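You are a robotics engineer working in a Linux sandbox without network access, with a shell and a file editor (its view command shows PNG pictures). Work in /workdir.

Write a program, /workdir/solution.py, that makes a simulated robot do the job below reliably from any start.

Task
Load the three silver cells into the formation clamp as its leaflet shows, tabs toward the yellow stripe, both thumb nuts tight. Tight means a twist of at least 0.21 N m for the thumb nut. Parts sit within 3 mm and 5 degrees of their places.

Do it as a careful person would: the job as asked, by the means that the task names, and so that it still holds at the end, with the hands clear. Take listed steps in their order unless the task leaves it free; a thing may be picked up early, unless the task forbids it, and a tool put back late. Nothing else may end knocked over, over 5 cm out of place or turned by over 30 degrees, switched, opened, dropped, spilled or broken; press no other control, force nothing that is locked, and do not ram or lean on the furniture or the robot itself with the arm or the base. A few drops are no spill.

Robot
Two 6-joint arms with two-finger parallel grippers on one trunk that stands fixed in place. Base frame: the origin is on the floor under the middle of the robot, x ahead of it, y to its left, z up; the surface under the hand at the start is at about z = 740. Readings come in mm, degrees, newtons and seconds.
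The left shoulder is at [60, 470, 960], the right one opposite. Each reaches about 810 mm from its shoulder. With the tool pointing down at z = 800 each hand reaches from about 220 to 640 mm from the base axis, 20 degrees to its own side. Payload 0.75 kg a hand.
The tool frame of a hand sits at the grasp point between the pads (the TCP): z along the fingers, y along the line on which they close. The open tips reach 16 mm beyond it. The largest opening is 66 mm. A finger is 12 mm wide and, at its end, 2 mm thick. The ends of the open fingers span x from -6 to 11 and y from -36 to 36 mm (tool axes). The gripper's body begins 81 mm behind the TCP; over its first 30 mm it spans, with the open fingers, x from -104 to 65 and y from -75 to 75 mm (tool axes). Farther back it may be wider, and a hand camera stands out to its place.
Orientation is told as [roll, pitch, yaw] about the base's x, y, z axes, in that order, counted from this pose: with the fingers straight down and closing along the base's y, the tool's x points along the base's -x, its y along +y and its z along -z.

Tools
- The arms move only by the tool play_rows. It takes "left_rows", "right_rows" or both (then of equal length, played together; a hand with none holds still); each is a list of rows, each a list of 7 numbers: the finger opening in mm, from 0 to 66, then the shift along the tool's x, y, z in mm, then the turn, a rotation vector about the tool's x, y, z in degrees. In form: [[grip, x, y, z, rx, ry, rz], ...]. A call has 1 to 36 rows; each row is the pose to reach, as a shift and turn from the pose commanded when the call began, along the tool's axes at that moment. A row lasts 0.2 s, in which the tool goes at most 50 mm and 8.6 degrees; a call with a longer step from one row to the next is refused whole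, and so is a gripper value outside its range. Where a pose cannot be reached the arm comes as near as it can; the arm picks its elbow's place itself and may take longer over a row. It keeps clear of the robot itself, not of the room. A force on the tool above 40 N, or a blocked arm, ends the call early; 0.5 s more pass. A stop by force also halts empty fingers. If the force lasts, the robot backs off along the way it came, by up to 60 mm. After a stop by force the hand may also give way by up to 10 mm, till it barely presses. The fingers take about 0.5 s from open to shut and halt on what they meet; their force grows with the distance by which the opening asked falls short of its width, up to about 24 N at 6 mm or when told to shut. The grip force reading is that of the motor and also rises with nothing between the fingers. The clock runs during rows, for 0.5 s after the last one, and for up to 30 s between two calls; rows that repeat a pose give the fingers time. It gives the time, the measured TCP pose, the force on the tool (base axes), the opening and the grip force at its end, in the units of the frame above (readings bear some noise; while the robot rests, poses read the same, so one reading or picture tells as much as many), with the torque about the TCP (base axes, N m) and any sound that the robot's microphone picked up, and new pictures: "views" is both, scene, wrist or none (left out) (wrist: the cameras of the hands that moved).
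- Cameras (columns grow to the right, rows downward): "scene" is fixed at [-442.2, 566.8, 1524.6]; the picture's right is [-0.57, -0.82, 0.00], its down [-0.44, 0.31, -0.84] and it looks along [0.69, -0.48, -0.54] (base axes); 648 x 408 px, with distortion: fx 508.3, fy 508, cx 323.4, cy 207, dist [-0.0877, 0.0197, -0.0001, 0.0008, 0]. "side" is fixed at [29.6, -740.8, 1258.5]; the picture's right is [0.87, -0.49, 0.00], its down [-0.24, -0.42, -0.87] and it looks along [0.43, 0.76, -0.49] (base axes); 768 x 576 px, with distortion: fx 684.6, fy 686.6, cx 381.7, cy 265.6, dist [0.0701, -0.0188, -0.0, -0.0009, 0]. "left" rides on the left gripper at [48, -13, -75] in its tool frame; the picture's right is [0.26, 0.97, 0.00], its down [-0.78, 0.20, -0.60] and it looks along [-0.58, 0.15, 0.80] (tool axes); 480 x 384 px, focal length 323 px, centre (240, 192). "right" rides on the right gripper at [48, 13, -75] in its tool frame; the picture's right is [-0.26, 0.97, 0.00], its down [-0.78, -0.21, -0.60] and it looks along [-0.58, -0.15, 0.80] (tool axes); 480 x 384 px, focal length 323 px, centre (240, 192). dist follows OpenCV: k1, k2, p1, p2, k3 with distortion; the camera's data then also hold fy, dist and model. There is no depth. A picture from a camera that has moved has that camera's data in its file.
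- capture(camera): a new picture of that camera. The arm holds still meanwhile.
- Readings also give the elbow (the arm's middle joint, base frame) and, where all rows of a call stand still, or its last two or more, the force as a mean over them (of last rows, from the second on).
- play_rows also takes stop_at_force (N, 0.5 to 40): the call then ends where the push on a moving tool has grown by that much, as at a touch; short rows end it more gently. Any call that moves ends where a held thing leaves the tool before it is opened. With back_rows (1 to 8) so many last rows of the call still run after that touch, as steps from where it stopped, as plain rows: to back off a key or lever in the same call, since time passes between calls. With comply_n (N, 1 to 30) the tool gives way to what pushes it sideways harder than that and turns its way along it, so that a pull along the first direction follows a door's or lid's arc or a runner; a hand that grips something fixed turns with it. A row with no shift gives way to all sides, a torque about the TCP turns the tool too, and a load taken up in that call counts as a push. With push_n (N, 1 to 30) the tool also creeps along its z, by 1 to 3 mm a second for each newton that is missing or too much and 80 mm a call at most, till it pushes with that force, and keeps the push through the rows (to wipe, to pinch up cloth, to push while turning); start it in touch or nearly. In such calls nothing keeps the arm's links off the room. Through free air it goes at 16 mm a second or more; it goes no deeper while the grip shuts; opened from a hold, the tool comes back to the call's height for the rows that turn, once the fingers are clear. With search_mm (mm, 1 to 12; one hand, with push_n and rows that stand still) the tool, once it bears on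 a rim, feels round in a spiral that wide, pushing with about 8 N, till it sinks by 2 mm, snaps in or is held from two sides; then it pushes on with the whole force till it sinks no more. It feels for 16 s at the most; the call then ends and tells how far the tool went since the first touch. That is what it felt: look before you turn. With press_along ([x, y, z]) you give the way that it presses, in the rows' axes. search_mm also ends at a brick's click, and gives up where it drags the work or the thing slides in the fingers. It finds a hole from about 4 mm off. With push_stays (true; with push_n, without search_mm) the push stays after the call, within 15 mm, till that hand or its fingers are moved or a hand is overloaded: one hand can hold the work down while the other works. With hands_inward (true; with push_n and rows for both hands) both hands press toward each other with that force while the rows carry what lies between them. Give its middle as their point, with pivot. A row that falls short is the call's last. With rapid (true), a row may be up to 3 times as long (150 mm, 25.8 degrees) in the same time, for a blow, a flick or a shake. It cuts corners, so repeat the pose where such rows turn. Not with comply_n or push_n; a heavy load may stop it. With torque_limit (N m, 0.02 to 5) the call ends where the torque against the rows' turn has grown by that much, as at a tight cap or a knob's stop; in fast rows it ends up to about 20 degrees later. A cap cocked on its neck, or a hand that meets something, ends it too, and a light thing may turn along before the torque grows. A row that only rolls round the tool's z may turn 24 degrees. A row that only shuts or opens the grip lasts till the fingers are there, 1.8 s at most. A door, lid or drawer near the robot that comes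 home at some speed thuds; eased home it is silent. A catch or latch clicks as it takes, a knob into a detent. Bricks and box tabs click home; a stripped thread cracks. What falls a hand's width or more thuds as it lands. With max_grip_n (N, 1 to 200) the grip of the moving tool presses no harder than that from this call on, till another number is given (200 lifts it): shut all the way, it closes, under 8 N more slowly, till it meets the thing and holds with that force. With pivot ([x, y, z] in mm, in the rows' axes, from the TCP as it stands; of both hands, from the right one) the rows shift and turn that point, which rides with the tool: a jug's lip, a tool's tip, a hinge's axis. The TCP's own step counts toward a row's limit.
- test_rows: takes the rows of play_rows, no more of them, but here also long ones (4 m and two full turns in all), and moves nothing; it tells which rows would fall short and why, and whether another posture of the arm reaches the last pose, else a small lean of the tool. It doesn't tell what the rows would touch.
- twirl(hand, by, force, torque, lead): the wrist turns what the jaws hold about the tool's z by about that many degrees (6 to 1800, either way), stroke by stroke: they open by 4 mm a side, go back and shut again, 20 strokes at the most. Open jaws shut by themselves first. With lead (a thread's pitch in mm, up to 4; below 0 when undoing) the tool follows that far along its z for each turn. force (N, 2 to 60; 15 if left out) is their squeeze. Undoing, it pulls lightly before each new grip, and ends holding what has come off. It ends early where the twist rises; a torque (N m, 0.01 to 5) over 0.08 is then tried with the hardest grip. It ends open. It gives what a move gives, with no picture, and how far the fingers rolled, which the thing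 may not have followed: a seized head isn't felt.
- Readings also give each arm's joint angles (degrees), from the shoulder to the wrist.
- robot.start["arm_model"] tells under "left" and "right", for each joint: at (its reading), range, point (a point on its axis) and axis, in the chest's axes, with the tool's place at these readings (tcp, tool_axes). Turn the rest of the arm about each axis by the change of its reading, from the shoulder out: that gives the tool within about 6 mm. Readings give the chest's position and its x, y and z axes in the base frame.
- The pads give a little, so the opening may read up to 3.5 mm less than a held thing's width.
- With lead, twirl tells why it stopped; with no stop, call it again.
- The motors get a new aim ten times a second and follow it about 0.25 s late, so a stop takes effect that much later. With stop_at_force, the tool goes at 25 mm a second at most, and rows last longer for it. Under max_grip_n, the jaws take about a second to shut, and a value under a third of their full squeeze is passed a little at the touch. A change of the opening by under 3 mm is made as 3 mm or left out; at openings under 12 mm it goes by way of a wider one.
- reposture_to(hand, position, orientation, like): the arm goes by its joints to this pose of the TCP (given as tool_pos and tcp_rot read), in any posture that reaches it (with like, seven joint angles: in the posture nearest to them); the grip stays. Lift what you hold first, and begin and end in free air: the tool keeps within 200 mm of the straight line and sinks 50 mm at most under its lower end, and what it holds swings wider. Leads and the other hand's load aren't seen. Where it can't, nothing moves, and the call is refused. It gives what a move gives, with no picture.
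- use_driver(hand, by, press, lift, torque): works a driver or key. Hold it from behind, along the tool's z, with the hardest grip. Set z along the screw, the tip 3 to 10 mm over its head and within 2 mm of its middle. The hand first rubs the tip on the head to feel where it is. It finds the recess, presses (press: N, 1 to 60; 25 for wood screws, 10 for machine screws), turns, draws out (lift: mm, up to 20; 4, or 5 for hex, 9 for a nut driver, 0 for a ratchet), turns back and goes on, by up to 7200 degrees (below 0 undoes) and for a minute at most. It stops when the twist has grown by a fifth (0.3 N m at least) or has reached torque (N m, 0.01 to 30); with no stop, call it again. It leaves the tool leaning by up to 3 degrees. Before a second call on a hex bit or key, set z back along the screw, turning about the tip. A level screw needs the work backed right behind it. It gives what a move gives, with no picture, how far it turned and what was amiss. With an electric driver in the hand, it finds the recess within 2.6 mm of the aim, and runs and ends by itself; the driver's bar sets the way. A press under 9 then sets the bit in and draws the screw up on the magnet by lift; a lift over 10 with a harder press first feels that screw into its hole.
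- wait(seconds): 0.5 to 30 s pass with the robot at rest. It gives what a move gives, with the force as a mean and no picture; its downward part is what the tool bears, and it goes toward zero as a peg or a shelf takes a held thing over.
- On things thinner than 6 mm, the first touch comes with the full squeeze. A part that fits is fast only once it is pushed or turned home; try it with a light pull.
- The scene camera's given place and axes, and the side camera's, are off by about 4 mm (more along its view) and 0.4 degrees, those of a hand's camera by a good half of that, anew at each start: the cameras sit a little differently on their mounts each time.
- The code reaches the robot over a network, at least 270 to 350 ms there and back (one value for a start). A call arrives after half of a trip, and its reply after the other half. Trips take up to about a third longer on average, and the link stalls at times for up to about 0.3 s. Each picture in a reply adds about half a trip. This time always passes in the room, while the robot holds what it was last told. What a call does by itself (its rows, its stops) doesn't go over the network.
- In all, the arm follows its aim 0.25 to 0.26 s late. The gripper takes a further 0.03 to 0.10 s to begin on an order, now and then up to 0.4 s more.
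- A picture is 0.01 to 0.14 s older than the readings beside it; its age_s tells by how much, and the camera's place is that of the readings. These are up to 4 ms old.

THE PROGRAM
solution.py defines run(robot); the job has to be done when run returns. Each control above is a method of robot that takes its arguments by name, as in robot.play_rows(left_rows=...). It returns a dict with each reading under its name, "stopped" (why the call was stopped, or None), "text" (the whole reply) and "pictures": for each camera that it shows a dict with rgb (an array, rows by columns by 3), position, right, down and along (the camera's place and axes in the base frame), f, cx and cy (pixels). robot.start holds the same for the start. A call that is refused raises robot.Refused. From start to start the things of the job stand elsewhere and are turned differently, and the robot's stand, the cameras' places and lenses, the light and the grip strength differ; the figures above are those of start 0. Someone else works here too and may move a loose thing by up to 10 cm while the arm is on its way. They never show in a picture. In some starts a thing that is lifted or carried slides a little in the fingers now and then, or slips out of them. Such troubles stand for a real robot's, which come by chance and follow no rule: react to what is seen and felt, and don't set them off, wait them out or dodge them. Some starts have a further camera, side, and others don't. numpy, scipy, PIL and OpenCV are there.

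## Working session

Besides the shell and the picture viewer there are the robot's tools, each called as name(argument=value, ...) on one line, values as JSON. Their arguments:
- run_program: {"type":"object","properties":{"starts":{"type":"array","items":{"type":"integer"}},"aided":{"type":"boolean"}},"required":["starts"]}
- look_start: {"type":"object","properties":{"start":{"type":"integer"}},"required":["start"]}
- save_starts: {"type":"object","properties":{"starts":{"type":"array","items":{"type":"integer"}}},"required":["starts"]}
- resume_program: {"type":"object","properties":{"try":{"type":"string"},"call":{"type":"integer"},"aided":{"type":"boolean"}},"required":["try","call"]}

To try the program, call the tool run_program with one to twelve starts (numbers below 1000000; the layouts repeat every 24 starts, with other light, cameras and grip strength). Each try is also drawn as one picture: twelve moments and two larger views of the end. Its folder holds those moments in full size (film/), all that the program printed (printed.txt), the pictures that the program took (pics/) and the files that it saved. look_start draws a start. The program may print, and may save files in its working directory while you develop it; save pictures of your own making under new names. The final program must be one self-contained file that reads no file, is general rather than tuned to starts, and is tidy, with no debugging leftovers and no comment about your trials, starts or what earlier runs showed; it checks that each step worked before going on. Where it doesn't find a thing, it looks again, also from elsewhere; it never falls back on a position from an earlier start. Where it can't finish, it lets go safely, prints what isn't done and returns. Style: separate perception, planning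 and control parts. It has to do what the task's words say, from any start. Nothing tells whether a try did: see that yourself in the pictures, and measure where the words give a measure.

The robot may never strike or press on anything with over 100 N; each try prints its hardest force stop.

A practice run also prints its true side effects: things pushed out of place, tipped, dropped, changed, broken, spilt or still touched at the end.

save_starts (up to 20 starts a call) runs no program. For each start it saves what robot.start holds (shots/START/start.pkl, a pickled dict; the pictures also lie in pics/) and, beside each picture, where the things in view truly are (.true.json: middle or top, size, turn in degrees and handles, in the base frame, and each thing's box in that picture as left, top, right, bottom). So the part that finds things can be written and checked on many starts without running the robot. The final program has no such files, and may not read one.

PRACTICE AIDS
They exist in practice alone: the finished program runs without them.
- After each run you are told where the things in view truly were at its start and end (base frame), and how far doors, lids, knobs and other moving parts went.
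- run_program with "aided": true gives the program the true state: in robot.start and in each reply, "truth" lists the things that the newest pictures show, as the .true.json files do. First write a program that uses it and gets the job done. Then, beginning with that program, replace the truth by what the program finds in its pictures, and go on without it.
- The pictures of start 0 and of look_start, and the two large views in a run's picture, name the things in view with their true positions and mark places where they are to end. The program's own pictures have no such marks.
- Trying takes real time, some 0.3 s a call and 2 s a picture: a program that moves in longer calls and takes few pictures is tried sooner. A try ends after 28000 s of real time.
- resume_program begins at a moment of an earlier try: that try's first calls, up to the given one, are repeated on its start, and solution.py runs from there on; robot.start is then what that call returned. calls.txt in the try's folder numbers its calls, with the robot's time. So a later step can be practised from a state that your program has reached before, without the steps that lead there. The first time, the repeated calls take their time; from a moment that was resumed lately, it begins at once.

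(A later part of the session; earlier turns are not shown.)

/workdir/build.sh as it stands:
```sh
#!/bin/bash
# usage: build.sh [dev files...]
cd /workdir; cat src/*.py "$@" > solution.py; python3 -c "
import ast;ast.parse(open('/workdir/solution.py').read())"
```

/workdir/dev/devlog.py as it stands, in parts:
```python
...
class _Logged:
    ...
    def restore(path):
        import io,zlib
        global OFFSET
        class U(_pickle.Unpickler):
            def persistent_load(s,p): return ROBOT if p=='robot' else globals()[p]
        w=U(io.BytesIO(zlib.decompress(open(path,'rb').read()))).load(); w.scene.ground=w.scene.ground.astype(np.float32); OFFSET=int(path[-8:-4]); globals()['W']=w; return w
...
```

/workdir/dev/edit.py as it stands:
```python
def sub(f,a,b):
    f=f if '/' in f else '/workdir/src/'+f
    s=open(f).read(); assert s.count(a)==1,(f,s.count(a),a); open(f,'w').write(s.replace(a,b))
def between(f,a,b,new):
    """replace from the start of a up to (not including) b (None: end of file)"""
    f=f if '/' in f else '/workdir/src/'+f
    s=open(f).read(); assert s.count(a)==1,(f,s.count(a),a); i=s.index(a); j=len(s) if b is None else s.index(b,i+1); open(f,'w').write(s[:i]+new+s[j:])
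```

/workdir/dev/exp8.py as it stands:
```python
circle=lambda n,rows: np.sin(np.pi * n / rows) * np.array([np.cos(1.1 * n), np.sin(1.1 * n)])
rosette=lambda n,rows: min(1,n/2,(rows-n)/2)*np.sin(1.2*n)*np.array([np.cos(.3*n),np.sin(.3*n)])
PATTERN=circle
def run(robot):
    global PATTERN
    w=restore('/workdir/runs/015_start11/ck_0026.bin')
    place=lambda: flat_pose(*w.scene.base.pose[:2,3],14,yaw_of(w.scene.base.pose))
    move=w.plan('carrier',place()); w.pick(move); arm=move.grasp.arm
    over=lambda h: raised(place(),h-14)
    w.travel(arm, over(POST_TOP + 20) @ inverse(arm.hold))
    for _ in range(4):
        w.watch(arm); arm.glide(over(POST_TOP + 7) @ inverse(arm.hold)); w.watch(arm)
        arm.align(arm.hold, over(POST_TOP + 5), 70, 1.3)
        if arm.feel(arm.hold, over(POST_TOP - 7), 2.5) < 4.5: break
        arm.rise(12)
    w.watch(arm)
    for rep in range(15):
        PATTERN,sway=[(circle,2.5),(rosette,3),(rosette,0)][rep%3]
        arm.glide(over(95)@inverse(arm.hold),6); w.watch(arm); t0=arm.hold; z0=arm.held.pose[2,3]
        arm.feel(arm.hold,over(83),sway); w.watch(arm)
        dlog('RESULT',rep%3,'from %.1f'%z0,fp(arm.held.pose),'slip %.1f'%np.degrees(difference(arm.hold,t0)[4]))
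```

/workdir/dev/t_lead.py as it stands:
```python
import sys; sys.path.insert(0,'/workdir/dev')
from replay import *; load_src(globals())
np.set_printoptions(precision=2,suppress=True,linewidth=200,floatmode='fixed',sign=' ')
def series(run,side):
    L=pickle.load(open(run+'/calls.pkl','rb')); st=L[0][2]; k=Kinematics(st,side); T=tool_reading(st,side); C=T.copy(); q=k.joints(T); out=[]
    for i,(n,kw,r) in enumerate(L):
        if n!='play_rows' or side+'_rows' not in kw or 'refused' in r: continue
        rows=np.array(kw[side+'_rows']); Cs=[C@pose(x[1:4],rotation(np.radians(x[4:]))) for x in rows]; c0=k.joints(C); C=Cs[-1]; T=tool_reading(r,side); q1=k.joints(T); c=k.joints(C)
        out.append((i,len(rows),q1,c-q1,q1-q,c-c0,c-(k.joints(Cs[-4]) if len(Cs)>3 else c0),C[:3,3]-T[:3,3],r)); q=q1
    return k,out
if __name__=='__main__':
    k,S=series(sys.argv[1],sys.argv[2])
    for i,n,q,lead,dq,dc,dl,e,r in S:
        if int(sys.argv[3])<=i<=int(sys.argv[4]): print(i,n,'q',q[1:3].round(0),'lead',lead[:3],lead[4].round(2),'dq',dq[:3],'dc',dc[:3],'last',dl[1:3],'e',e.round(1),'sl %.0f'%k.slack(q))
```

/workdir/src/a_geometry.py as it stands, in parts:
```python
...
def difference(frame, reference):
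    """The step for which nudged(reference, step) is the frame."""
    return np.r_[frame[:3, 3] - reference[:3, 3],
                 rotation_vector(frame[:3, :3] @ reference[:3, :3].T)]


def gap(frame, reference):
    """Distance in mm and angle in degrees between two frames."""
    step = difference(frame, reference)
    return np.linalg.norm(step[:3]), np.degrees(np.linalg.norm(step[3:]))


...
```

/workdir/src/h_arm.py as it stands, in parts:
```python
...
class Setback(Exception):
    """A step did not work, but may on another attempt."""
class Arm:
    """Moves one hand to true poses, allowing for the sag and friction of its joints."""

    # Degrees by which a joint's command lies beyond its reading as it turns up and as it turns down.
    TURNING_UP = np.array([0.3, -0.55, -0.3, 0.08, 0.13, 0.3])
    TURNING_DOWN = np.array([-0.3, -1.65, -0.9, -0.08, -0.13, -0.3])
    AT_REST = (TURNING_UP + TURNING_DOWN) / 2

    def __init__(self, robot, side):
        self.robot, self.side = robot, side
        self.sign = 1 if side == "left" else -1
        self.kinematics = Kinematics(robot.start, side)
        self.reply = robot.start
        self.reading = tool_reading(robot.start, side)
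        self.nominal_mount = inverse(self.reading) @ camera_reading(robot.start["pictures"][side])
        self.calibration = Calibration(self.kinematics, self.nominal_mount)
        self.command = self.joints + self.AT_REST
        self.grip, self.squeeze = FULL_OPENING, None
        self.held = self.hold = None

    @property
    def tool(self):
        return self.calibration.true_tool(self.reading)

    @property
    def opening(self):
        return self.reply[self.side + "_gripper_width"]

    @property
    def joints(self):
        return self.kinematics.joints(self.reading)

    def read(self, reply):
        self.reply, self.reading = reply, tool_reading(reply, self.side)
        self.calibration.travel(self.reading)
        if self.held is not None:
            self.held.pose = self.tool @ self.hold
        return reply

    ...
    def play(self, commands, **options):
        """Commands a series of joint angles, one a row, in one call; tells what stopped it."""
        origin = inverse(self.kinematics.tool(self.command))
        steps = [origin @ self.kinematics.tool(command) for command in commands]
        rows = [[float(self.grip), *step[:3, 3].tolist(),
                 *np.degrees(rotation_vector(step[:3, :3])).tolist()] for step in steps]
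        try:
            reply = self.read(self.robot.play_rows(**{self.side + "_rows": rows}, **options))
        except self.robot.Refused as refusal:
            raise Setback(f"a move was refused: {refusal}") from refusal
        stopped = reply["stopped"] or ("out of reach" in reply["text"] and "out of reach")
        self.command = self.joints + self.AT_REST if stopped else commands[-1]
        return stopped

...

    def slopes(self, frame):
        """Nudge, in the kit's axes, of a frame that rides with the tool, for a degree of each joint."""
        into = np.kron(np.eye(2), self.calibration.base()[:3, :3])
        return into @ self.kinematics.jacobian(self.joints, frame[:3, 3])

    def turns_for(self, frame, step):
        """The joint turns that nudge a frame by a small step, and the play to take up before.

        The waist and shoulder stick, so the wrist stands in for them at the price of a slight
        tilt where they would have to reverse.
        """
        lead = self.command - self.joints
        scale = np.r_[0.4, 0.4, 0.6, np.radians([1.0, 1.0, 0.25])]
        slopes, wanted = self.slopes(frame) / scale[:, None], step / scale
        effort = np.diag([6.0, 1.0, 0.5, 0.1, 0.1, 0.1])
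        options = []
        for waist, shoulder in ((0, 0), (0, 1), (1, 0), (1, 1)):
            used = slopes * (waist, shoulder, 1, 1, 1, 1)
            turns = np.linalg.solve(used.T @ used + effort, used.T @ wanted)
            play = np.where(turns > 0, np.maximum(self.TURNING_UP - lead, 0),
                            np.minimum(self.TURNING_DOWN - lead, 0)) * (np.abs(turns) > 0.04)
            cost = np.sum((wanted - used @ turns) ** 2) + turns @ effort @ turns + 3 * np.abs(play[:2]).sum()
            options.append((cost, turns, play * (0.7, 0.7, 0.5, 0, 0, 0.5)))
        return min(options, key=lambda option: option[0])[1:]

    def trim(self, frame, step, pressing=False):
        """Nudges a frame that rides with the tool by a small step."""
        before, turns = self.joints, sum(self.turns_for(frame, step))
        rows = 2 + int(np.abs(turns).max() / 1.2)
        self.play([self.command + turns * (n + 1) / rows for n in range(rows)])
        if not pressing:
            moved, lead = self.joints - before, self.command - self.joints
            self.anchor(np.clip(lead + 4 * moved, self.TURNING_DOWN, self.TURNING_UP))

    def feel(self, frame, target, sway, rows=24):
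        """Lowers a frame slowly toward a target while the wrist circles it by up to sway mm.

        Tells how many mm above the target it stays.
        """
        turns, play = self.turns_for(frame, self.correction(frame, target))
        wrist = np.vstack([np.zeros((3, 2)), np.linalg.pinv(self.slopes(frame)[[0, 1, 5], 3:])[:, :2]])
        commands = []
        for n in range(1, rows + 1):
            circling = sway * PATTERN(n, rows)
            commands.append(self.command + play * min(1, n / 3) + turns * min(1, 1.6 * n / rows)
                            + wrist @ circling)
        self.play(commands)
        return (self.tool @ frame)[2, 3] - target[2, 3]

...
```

resume_program(try="015_start11", call=26)

```text
start 11: the program ran to its end; ended at 503 s after 197 calls; force stops 0; side effects: none; picture: runs/019_start11/film.png
truly, at the start (base frame, mm): cell carrier middle [357.0, 185.0, 754.0], turned -90.0 degrees; bare pouch cell middle [346.0, -205.0, 758.0], turned -90.0 degrees; cell carrier middle [465.0, 185.0, 754.0], turned -90.0 degrees; bare pouch cell middle [454.0, -205.0, 758.0], turned -90.0 degrees; cell carrier middle [573.0, 185.0, 754.0], turned -90.0 degrees; bare pouch cell middle [562.0, -205.0, 758.0], turned -90.0 degrees; pressure plate middle [585.0, -30.0, 752.0], turned -90.0 degrees; die spring middle [335.0, -339.0, 760.0], turned -123.0 degrees; die spring middle [398.0, -117.0, 760.0], turned 74.0 degrees; bridge bar middle [340.0, -30.0, 752.0], turned -90.0 degrees; thumb nut middle [469.0, -335.0, 755.0], turned 178.0 degrees; thumb nut middle [594.0, -342.0, 755.0], turned -25.0 degrees; clamp base middle [471.0, -30.0, 800.0], turned -90.0 degrees; clamp kit board middle [465.0, -30.0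, 748.0], turned -90.0 degrees; work t-shirt middle [484.0, -494.0, 786.0], its own corners (two of the hem, then the upper outer ends) [[442.0, -591.0, 742.0], [460.0, -560.0, 741.0], [523.0, -591.0, 770.0], [510.0, -589.0, 744.0]], the middle of its top edge [506.0, -435.0, 819.0], 12% lying open
truly, at the end (base frame, mm): cell carrier middle [357.0, 185.0, 754.0], turned -90.0 degrees; bare pouch cell middle [346.0, -205.0, 758.0], turned -90.0 degrees; cell carrier middle [465.0, 185.0, 754.0], turned -90.0 degrees; bare pouch cell middle [454.0, -205.0, 758.0], turned -90.0 degrees; cell carrier middle [573.0, 185.0, 754.0], turned -90.0 degrees; bare pouch cell middle [562.0, -205.0, 758.0], turned -90.0 degrees; pressure plate middle [585.0, -30.0, 752.0], turned -90.0 degrees; die spring middle [335.0, -339.0, 760.0], turned -123.0 degrees; bridge bar middle [340.0, -30.0, 752.0], turned -90.0 degrees; thumb nut middle [469.0, -335.0, 755.0], turned 178.0 degrees; thumb nut middle [594.0, -342.0, 755.0], turned -25.0 degrees; clamp base middle [471.0, -30.0, 800.0], turned -90.0 degrees; clamp kit board middle [465.0, -30.0, 748.0], turned -90.0 degrees; work t-shirt middle [484.0, -494.0, 786.0], its own corners (two of the hem, then the upper outer ends) [[442.0, -591.0, 742.0], [460.0, -560.0, 741.0], [523.0, -591.0, 770.0], [510.0, -589.0, 744.0]], the middle of its top edge [506.0, -435.0, 819.0], 12% lying open; clamp leaflet middle [785.0, -81.0, 873.0], turned -92.0 degrees; new anvil middle [715.0, 300.0, 759.0], turned -90.0 degrees
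cpu 1
```

```bash
cd /workdir && r=$(ls -d runs/* | tail -1); echo $r; grep -E "RESULT|STOP" $r/log.txt | cut -c1-190
```

```text
runs/019_start11
[197/0] RESULT plain mean [0.01, -1.5, 0.23, -0.25, -0.25, 0.35, -1.25, 0.71, -14.78] sd [0.06, 0.19, 0.43, 0.1, 0.29, 0.12, 0.64, 0.7, 3.05]
[197/0] RESULT t3 mean [0.01, -1.48, -0.09, -0.25, -0.08, 0.32, -1.64, 1.16, -16.4] sd [0.05, 0.16, 0.26, 0.08, 0.22, 0.08, 0.45, 0.51, 1.93]
[197/0] RESULT t6 mean [0.0, -1.48, -0.04, -0.24, -0.15, 0.3, -1.7, 1.17, -16.08] sd [0.04, 0.14, 0.35, 0.09, 0.16, 0.12, 0.63, 0.69, 2.14]
[197/0] RESULT t12 mean [0.0, -1.48, -0.13, -0.24, -0.13, 0.3, -1.82, 1.37, -16.61] sd [0.04, 0.14, 0.3, 0.09, 0.2, 0.08, 0.45, 0.58, 1.96]
[197/0] RESULT t6fine mean [-0.0, -1.51, 0.35, -0.25, -0.34, 0.39, -1.28, 0.55, -14.26] sd [0.03, 0.18, 0.31, 0.09, 0.2, 0.1, 0.36, 0.55, 2.35]
[197/0] RESULT t6big mean [-0.0, -1.56, -0.05, -0.24, -0.15, 0.31, -1.77, 1.24, -16.96] sd [0.03, 0.14, 0.24, 0.07, 0.23, 0.12, 0.34, 0.32, 1.78]
[197/0] RESULT rot6 mean [-0.0, -1.54, -0.22, -0.16, -0.09, 0.38, -1.8, 1.69, -17.66] sd [0.02, 0.14, 0.33, 0.06, 0.25, 0.2, 0.67, 0.79, 1.85]
```

```bash
cd /workdir && python3 - <<'E'
import sys; sys.path.insert(0,'dev')
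from edit import *
between('h_arm.py','    # Degrees by which','    def __init__(self, robot, side)','''    # Degrees by which a joint's command lies beyond its reading at rest, and the width of the
    # band about that within which its friction holds it still. Both are learnt anew on the way.
    SAG = np.array([0, -1.1, -0.6, 0, 0, 0])
    PLAY = np.array([0.55, 1.4, 0.6, 0.16, 0.26, 0.6])
    EASING = np.array([0.88, 0.94, 0.98, 1.0])

''')
sub('h_arm.py','''        self.command = self.joints + self.AT_REST
''','''        self.reset_command()
''')
sub('h_arm.py','''    def read(self, reply):''','''    @property
    def lead(self):
        return self.command - self.joints

    def reset_command(self):
        """Takes the command to be that of the arm at rest, as it is after a stop."""
        self.command = self.joints + self.SAG
        self.lower, self.upper = self.SAG - self.PLAY / 2, self.SAG + self.PLAY / 2

    def read(self, reply):''')
between('h_arm.py','        self.command = self.joints + self.AT_REST if','    def slopes','''        self.command = commands[-1]
        if stopped:
            self.reset_command()
        return stopped

    def learn(self, moved):
        """Takes the leads, after the joints turned by so much in free air, for their bands' edges."""
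        lead, least, most = self.lead, 0.5 * self.PLAY, 1.8 * self.PLAY
        rising, falling = (moved > 0.12) | (lead > self.upper), (moved < -0.12) | (lead < self.lower)
        self.upper = self.upper + 0.7 * rising * (lead - self.upper)
        self.lower = self.lower + 0.7 * falling * (lead - self.lower)
        width = np.clip(self.upper - self.lower, least, most)
        self.lower = np.where(rising, self.upper - width, self.lower)
        self.upper = self.lower + width

    def follow(self, route, speed=30.0, free=True):
        """Goes through a list of joint angles at up to that many mm a row, easing in and out."""
        route = np.array([self.joints] + list(route))
        tools = [self.kinematics.tool(joints) for joints in route]
        legs = [gap(a, b) for a, b in zip(tools, tools[1:])]
        marks = np.r_[0, np.cumsum([max(mm / speed, degrees / 6.0, 1e-6) for mm, degrees in legs])]
        pace = np.r_[0.5, np.ones(int(np.ceil(marks[-1]))), 0.4, 0.05, 0.02]
        stations = np.r_[0, np.cumsum(pace)] * marks[-1] / pace.sum()
        path = np.array([np.interp(stations, marks, column) for column in route.T]).T
        lead, commands = self.lead, []
        for before, here in zip(path, path[1:]):
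            lead = np.clip(lead + 5 * (here - before), self.lower, self.upper)
            commands.append(here + lead)
        for first in range(0, len(commands), 34):
            stopped = self.play(commands[first:first + 34])
            if stopped:
                raise Setback(f"the {self.side} arm was stopped: {stopped}")
        if free and gap(tools[0], tools[-1])[0] > 90:
            drift = 0.7 * (self.lead - lead)
            self.lower, self.upper = self.lower + drift, self.upper + drift
        elif free:
            self.learn(self.joints - route[0])

''')
sub('h_arm.py','''        lead = self.command - self.joints
        scale = np.r_''','''        lead = self.lead
        scale = np.r_''')
sub('h_arm.py','''np.maximum(self.TURNING_UP - lead, 0),
                            np.minimum(self.TURNING_DOWN - lead, 0))''','''np.maximum(self.upper - lead, 0),
                            np.minimum(self.lower - lead, 0))''')
sub('h_arm.py','play * (0.7, 0.7, 0.5, 0, 0, 0.5)','play * (0.8, 0.85, 0.6, 0, 0, 0.5)')
between('h_arm.py','        rows = 2 + int(np.abs(turns).max() / 1.2)','    def feel','''        shares = np.r_[np.linspace(0, self.EASING[0], 2 + int(np.abs(turns).max() / 1.2))[1:-1], self.EASING]
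        if not self.play(self.command + turns * shares[:, None]) and not pressing:
            self.learn(self.joints - before)

''')
sub('h_arm.py','''        lead = self.command - self.joints
        eased = np.clip(lead, self.TURNING_DOWN - 0.15, self.TURNING_UP + 0.15)''','''        lead = self.lead
        eased = np.clip(lead, self.lower - 0.15, self.upper + 0.15)''')
s=open('dev/exp8.py').read().replace("w=restore('/workdir/runs/015_start11/ck_0026.bin')","w=restore('/workdir/runs/015_start11/ck_0026.bin')\n    for a in w.arms: a.reset_command()")
s=s.replace("'slip %.1f'%np.degrees(difference(arm.hold,t0)[4]))","'slip %.1f'%np.degrees(difference(arm.hold,t0)[4]),arm.lower[:3].round(1),arm.upper[:3].round(1))")
open('dev/exp8.py','w').write(s)
E
grep -n "TURNING\|AT_REST" src/*.py; ./build.sh dev/exp8.py dev/devlog.py
```

```text
(no output)
```

resume_program(try="015_start11", call=26)

```text
start 11: the program ran to its end; ended at 238 s after 80 calls; force stops 0; side effects: clamp carrier2 is still touched; picture: runs/020_start11/film.png
truly, at the start (base frame, mm): cell carrier middle [357.0, 185.0, 754.0], turned -90.0 degrees; bare pouch cell middle [346.0, -205.0, 758.0], turned -90.0 degrees; cell carrier middle [465.0, 185.0, 754.0], turned -90.0 degrees; bare pouch cell middle [454.0, -205.0, 758.0], turned -90.0 degrees; cell carrier middle [573.0, 185.0, 754.0], turned -90.0 degrees; bare pouch cell middle [562.0, -205.0, 758.0], turned -90.0 degrees; pressure plate middle [585.0, -30.0, 752.0], turned -90.0 degrees; die spring middle [335.0, -339.0, 760.0], turned -123.0 degrees; die spring middle [398.0, -117.0, 760.0], turned 74.0 degrees; bridge bar middle [340.0, -30.0, 752.0], turned -90.0 degrees; thumb nut middle [469.0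, -335.0, 755.0], turned 178.0 degrees; thumb nut middle [594.0, -342.0, 755.0], turned -25.0 degrees; clamp base middle [471.0, -30.0, 800.0], turned -90.0 degrees; clamp kit board middle [465.0, -30.0, 748.0], turned -90.0 degrees; work t-shirt middle [484.0, -494.0, 786.0], its own corners (two of the hem, then the upper outer ends) [[442.0, -591.0, 742.0], [460.0, -560.0, 741.0], [523.0, -591.0, 770.0], [510.0, -589.0, 744.0]], the middle of its top edge [506.0, -435.0, 819.0], 12% lying open
truly, at the end (base frame, mm): cell carrier middle [357.0, 185.0, 754.0], turned -90.0 degrees; bare pouch cell middle [346.0, -205.0, 758.0], turned -90.0 degrees; cell carrier middle [465.0, 185.0, 754.0], turned -90.0 degrees; bare pouch cell middle [454.0, -205.0, 758.0], turned -90.0 degrees; cell carrier middle [473.0, -30.0, 836.0], turned -90.0 degrees; bare pouch cell middle [562.0, -205.0, 758.0], turned -90.0 degrees; pressure plate middle [585.0, -30.0, 752.0], turned -90.0 degrees; die spring middle [335.0, -339.0, 760.0], turned -123.0 degrees; die spring middle [398.0, -117.0, 760.0], turned 74.0 degrees; bridge bar middle [340.0, -30.0, 752.0], turned -90.0 degrees; thumb nut middle [469.0, -335.0, 755.0], turned 178.0 degrees; thumb nut middle [594.0, -342.0, 755.0], turned -25.0 degrees; clamp base middle [471.0, -30.0, 800.0], turned -90.0 degrees; clamp kit board middle [465.0, -30.0, 748.0], turned -90.0 degrees; work t-shirt middle [484.0, -494.0, 786.0], its own corners (two of the hem, then the upper outer ends) [[442.0, -591.0, 742.0], [460.0, -560.0, 741.0], [523.0, -591.0, 770.0], [510.0, -589.0, 744.0]], the middle of its top edge [506.0, -435.0, 819.0], 12% lying open; clamp leaflet middle [785.0, -81.0, 873.0], turned -92.0 degrees
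cpu 9
```

```bash
cd /workdir && r=$(ls -d runs/* | tail -1); echo $r; grep -E "glide|align|feel|sink" $r/log.txt | head -12 | cut -c1-120; grep -E "RESULT|STOP" $r/log.txt | cut -c1-150
```

```text
runs/020_start11
[3/1] glide [-1.3, 0.0, -0.7] [-0.1, -0.1, -0.3] (1 calls)
[7/2] align True [-1.9, 0.2, -2.1] [0.2, 0.5, -0.1] (3 calls)
[8/2] glide [0.3, -1.0, 0.4] [0.1, 0.1, -0.3] (1 calls)
[10/2] sink [1.8, -0.8, 0.9] [-0.1, -0.5, 0.0] z=3.2 F=[0.5, -1.0, 3.3] (2 calls)
[13/2] glide [-1.3, 0.5, -2.6] [0.2, 0.5, 0.1] (1 calls)
[17/4] glide [0.1, 0.2, -0.6] [-0.1, -0.2, 0.2] (1 calls)
[18/5] align True [0.4, 0.4, 1.9] [0.2, -0.8, 0.2] (0 calls)
[19/5] feel [-0.5, 1.0, -3.9] [0.4, 0.2, -0.3] z=93.1 F=[1.5, -2.7, 0.5] (1 calls)
[21/6] glide [0.1, -0.2, 0.6] [-0.0, 0.0, -0.1] (1 calls)
[23/7] feel [0.3, -0.2, 0.3] [-0.1, 0.0, 0.2] z=83.3 F=[2.5, -2.6, 3.2] (1 calls)
[25/8] glide [-0.6, 1.6, -1.4] [0.5, -0.1, -0.3] (1 calls)
[27/9] feel [-0.4, 0.5, 6.3] [-0.6, -1.1, 0.1] z=89.3 F=[-2.8, 5.1, -3.3] (1 calls)
[24/8] RESULT 0 from 95.6 (0.4 -0.4 83.0 y0.1 t0.6) slip -0.5 [-0.2 -1.9 -2.5] [ 0.4 -0.2 -1.9]
[28/10] RESULT 1 from 93.6 (-0.2 0.2 89.3 y-0.0 t1.3) slip -0.1 [-0.2 -1.8 -3. ] [ 0.4 -0.2 -1.9]
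[32/12] RESULT 2 from 96.7 (-0.1 0.2 83.1 y-0.2 t0.5) slip -0.6 [-0.1 -1.8 -3.2] [ 0.4  0.1 -2.1]
[36/14] RESULT 0 from 98.6 (-0.6 -0.5 82.4 y-0.0 t0.4) slip -0.5 [-0.1 -1.6 -3. ] [ 0.5  0.1 -2.1]
[40/16] RESULT 1 from 94.0 (0.0 -0.8 89.2 y-0.3 t0.8) slip -0.4 [-0.1 -1.8 -2.7] [ 0.5  0.1 -2.1]
[44/18] RESULT 2 from 94.4 (0.0 -0.4 78.6 y-0.0 t0.4) slip -0.3 [-0.2 -0.4 -3.4] [ 0.5  0.3 -2.3]
[48/20] RESULT 0 from 84.5 (-0.3 0.9 84.2 y-0.2 t0.7) slip -0.0 [-0.2 -1.2 -3.1] [ 0.5  0.3 -2.3]
[52/22] RESULT 1 from 90.3 (0.8 -0.7 94.2 y0.1 t0.8) slip -0.1 [-0.2 -1.7 -2.7] [ 0.5  0.3 -2.3]
[56/24] RESULT 2 from 91.3 (-0.2 -0.6 81.5 y-0.3 t0.3) slip -0.3 [-0.2 -1.7 -3.1] [ 0.5  0.3 -2.3]
[60/26] RESULT 0 from 94.4 (0.6 -0.8 92.2 y-0.0 t1.2) slip -0.1 [-0.2 -1.9 -2.7] [ 0.5  0.3 -2.3]
[64/28] RESULT 1 from 91.5 (-0.0 0.6 79.8 y-0.2 t0.5) slip -0.0 [-0.2 -1.9 -2.8] [ 0.5  0.1 -2.3]
[68/30] RESULT 2 from 94.6 (0.7 -0.9 94.9 y-0.0 t0.7) slip 0.0 [-0.2 -2.2 -2.5] [ 0.5  0.1 -2.2]
[72/32] RESULT 0 from 92.5 (0.1 -0.7 80.5 y-0.3 t0.7) slip -0.3 [-0.2 -2.2 -2.5] [ 0.5 -0.1 -2.2]
[76/34] RESULT 1 from 95.4 (-0.1 -0.8 90.8 y-0.4 t1.3) slip -0.1 [-0.2 -2.  -2.8] [ 0.5 -0.1 -2.2]
[80/36] RESULT 2 from 94.5 (0.1 0.4 83.5 y-0.4 t0.2) slip -0.3 [-0.2 -2.  -3.1] [ 0.5 -0.1 -2.2]
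```

```bash
cd /workdir && python3 - <<'E'
import pickle,os
a=pickle.load(open('runs/015_start11/calls.pkl','rb'))[:27]; b=pickle.load(open('runs/020_start11/calls.pkl','rb'))
os.makedirs('/tmp/j',exist_ok=True); pickle.dump(a+b[1:],open('/tmp/j/calls.pkl','wb'))
E
python3 dev/t_lead.py /tmp/j left 70 100 | cut -c1-170
```

```text
71 7 q [ 51.00  50.00] lead [ 0.21 -1.79  0.23] -0.45 dq [-0.01 -0.03 -1.20] dc [ 0.45 -1.29 -1.95] last [-0.13 -0.11] e [ 1.80 -3.60 18.30] sl 34
73 24 q [ 51.00  51.00] lead [ 0.15 -1.59  0.42] -0.61 dq [ 0.02 -0.21  0.50] dc [-0.04 -0.00  0.69] last [-0.00 -0.00] e [ 1.30 -3.10 14.90] sl 35
75 6 q [ 51.00  50.00] lead [-0.29 -2.08  0.61] -0.89 dq [-0.10 -0.33 -0.55] dc [-0.53 -0.82 -0.37] last [-0.15 -0.10] e [ 4.80 -1.20 19.10] sl 34
77 24 q [ 50.00  51.00] lead [-0.27 -1.08  0.78] -1.3 dq [-0.07 -0.95  1.34] dc [-0.05  0.05  1.51] last [ 0.00  0.00] e [ 4.00 -0.50  7.90] sl 37
79 5 q [ 50.00  51.00] lead [ 0.39  0.02 -0.04] -0.36 dq [ 0.05  0.41 -0.44] dc [ 0.70  1.52 -1.25] last [ 0.08 -0.22] e [-0.80 -2.70  0.70] sl 36
81 24 q [ 51.00  51.00] lead [ 0.21 -0.34  0.87] -0.63 dq [ 0.19  0.99  0.05] dc [ 0.01  0.63  0.96] last [ 0.00  0.00] e [-2.10 -0.40 -0.90] sl 36
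83 7 q [ 51.00  50.00] lead [ 0.25 -2.21  0.66] -1.18 dq [ 0.00 -0.73 -1.11] dc [ 0.05 -2.59 -1.32] last [-0.12 -0.07] e [ 1.40 -5.10 20.60] sl 34
85 24 q [ 50.00  52.00] lead [ 0.27 -1.21  0.33] -1.01 dq [-0.01 -0.93  2.62] dc [ 0.01  0.07  2.28] last [-0.00 -0.00] e [ 0.90 -4.70 11.90] sl 39
87 5 q [ 51.00  50.00] lead [-0.02 -0.23  0.38] -0.66 dq [-0.01  0.92 -1.99] dc [-0.30  1.91 -1.93] last [ 0.15 -0.49] e [ 1.30 -0.30  0.80] sl 35
89 24 q [ 52.00  51.00] lead [-0.03 -0.55  0.83] -0.83 dq [ 0.01  0.99  0.28] dc [ 0.01  0.67  0.74] last [ 0.00  0.00] e [ 0.60  0.10  1.60] sl 36
91 7 q [ 51.00  49.00] lead [-0.32 -2.50  0.99] -1.15 dq [-0.07 -0.68 -1.51] dc [-0.36 -2.63 -1.35] last [-0.12 -0.12] e [ 5.10 -0.70 21.50] sl 33
93 24 q [ 50.00  51.00] lead [-0.33 -1.70  1.57] -2.14 dq [-0.14 -0.73  1.47] dc [-0.15  0.06  2.05] last [ 0.00  0.00] e [ 4.80 -0.50 10.50] sl 36
95 5 q [ 51.00  50.00] lead [-0.33 -0.42  0.78] -0.96 dq [-0.02  0.63 -0.99] dc [-0.02  1.92 -1.78] last [ 0.33 -0.20] e [ 3.20  1.70  0.60] sl 34
97 24 q [ 51.00  51.00] lead [-0.22 -0.32  0.35] -0.13 dq [-0.14  0.59  1.13] dc [-0.03  0.69  0.70] last [-0.00 -0.00] e [ 2.60  2.60  1.70] sl 36
99 7 q [ 50.00  50.00] lead [ 0.35 -2.13  0.20] -0.52 dq [ 0.23 -1.04 -0.69] dc [ 0.80 -2.85 -0.84] last [-0.09 -0.14] e [ 0.70 -5.10 22.10] sl 35
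```

```bash
cd /workdir && grep -E "plan|feel|held|sink|set_grip|STOP|discover" runs/015_start12/log.txt | cut -c1-170 | tail -42; tail -12 runs/015_start12/log.txt | grep look | cut -c1-170;  grep look runs/015_start12/log.txt | tail -3 | cut -c1-170
```

```text
[26/11] plan === carrier left grip(0, -12.0, 4.5) lean 0 skew 0 cost 5.0 final False (-116.6 215.4 -0.5 y-0.1 t0.3) -> (-137.0 125.0 0.0 y-90.0 t0.0) (0 calls)
[32/13] sink [0.3, -0.0, -0.6] [0.0, -0.1, -0.1] z=0.3 F=[1.0, -0.1, 3.3] (1 calls)
[33/13] set_grip (0, 200) -> 32.2 f=24.8 (1 calls)
[35/14]   held 63/85 change [0.1, -0.0, 0.5] [-0.2, 0.2, -0.2] open 32.2
[37/15]   held 62/72 change [-0.1, 0.0, 0.0] [-0.3, -0.0, -0.1] open 32.2
[41/15] sink [0.7, -1.7, 1.6] [-0.3, -0.3, -0.1] z=0.6 F=[0.2, -0.5, 6.9] (3 calls)
[43/15] set_grip (47.0,) -> 47.2 f=0.0 (1 calls)
[45/16] plan === carrier right grip(0, -12.0, 4.5) lean 0 skew 0 cost 1.0 final True (-136.0 123.6 -0.4 y-89.9 t0.2) -> (0.4 -0.3 14.0 y-0.1 t0.0) (0 calls)
[52/18] sink [1.9, -0.1, 0.1] [0.0, -0.3, 0.0] z=1.6 F=[0.5, 2.8, 3.6] (1 calls)
[53/18] set_grip (0, 200) -> 32.2 f=24.8 (1 calls)
[55/19]   held 82/93 change [-0.1, 0.0, 1.2] [-0.2, 0.1, 0.1] open 32.2
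[58/20]   held 82/93 change [-0.0, -0.1, 0.2] [0.2, 0.1, 0.0] open 32.2
[60/21]   held 82/93 change [0.0, -0.0, -0.0] [-0.1, 0.0, -0.0] open 32.2
[62/21] feel [-1.2, -0.8, -3.3] [-0.2, 0.5, 0.4] z=93.7 F=[4.6, 2.1, 0.9] (1 calls)
[63/22]   held 81/83 change [0.1, 0.0, -0.1] [0.0, 0.0, -0.0] open 32.2
[65/23]   held 78/89 change [-0.5, 0.0, 0.7] [-0.3, -4.4, -0.1] open 32.2
[66/23] feel [0.6, 0.3, 3.2] [-2.7, -0.2, 0.0] z=13.2 F=[4.4, 4.0, 11.1] (1 calls)
[67/24]   held 78/87 change [0.2, -0.1, -0.5] [0.1, 2.6, -0.2] open 32.2
[69/24] set_grip (47.0,) -> 47.0 f=0.0 (1 calls)
[71/25] plan === cell right grip(0, -12.0, 2) lean 0 skew 0 cost 1.0 final True (-12.4 -175.2 6.4 y0.2 t0.3) -> (-0.0 -0.2 22.0 y0.1 t0.0) (0 calls)
[78/27] sink [-0.1, 0.8, 0.2] [0.2, -0.3, 0.1] z=5.4 F=[1.6, 1.8, 2.4] (1 calls)
[79/27] set_grip (0, 12) -> 35.2 f=12.4 (1 calls)
[81/28]   held 85/86 change [0.3, -0.1, -0.3] [-0.1, -0.3, -0.1] open 35.2
[83/29]   held 76/86 change [0.1, -0.0, -0.1] [0.1, 0.0, -0.0] open 35.2
[85/30]   held 67/86 change [-0.0, 0.0, -0.3] [0.1, 0.3, 0.2] open 35.2
[87/31]   held 72/85 change [0.0, 0.0, -0.1] [0.1, 0.1, 0.0] open 35.2
[89/31] feel [0.9, -0.5, 3.4] [-0.6, -0.7, -0.0] z=22.4 F=[-7.3, -4.8, 6.6] (1 calls)
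[90/32]   held 66/70 change [-0.1, 0.0, -0.3] [-0.8, -1.3, -0.2] open 35.2
[92/32] set_grip (50.0,) -> 50.2 f=0.0 (1 calls)
[94/33] plan === carrier left grip(0, -12.0, 4.5) lean 0 skew 0 cost 6.1 final False (-8.5 215.3 -0.3 y0.1 t0.5) -> (-151.0 153.0 0.0 y-45.0 t0.0) (0 calls)
[101/35] sink [-0.5, -0.3, -0.9] [0.1, 0.0, 0.0] z=-0.1 F=[0.2, -0.5, 2.5] (1 calls)
[102/35] set_grip (0, 200) -> 32.2 f=24.7 (1 calls)
[104/36]   held 63/85 change [0.3, -0.1, 0.4] [-0.1, 0.1, 0.1] open 32.2
[106/37]   held 74/85 change [-0.1, 0.0, 0.1] [-0.4, -0.0, -0.0] open 32.2
[111/37] sink [0.1, 0.2, 1.2] [0.0, -0.3, 0.1] z=0.2 F=[-3.1, 7.5, 13.1] (4 calls)
[113/37] set_grip (47.0,) -> 47.0 f=0.1 (1 calls)
[115/38] plan === carrier right grip(0, -12.0, 4.5) lean 4 skew 0 cost 1.1 final True (-150.5 153.7 -0.2 y-44.8 t0.0) -> (-0.1 -0.3 26.0 y0.2 t0.0) (0 calls)
[125/40] sink [0.3, 0.7, -0.6] [0.0, -0.4, -0.1] z=0.2 F=[1.3, 1.4, 5.2] (2 calls)
[126/40] set_grip (0, 200) -> 32.2 f=25.4 (1 calls)
[127/40] STOPPED play_rows stopped in row 4 (right hand): the held thing left the tool; the commanded pose is now the measured one
[127/40] TEXT play_rows stopped in row 4 (right hand): the held thing left the tool; the commanded pose is now the measured one
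<run_path>.Setback: the right arm was stopped: stopped in row 4 (right hand): the held thing left the tool; the commanded pose is now the measured one
[115/38] look l (-160 147 43) corr 0.5 0.4 0.1 boa 42/42 car 120/140 | 
[119/39] look r (-161 145 44) corr -0.0 0.1 0.4 boa 18/18 car 109/124 | 
[121/40] look r (-159 147 16) corr -0.2 -0.0 -0.0 car 113/129 | 
```

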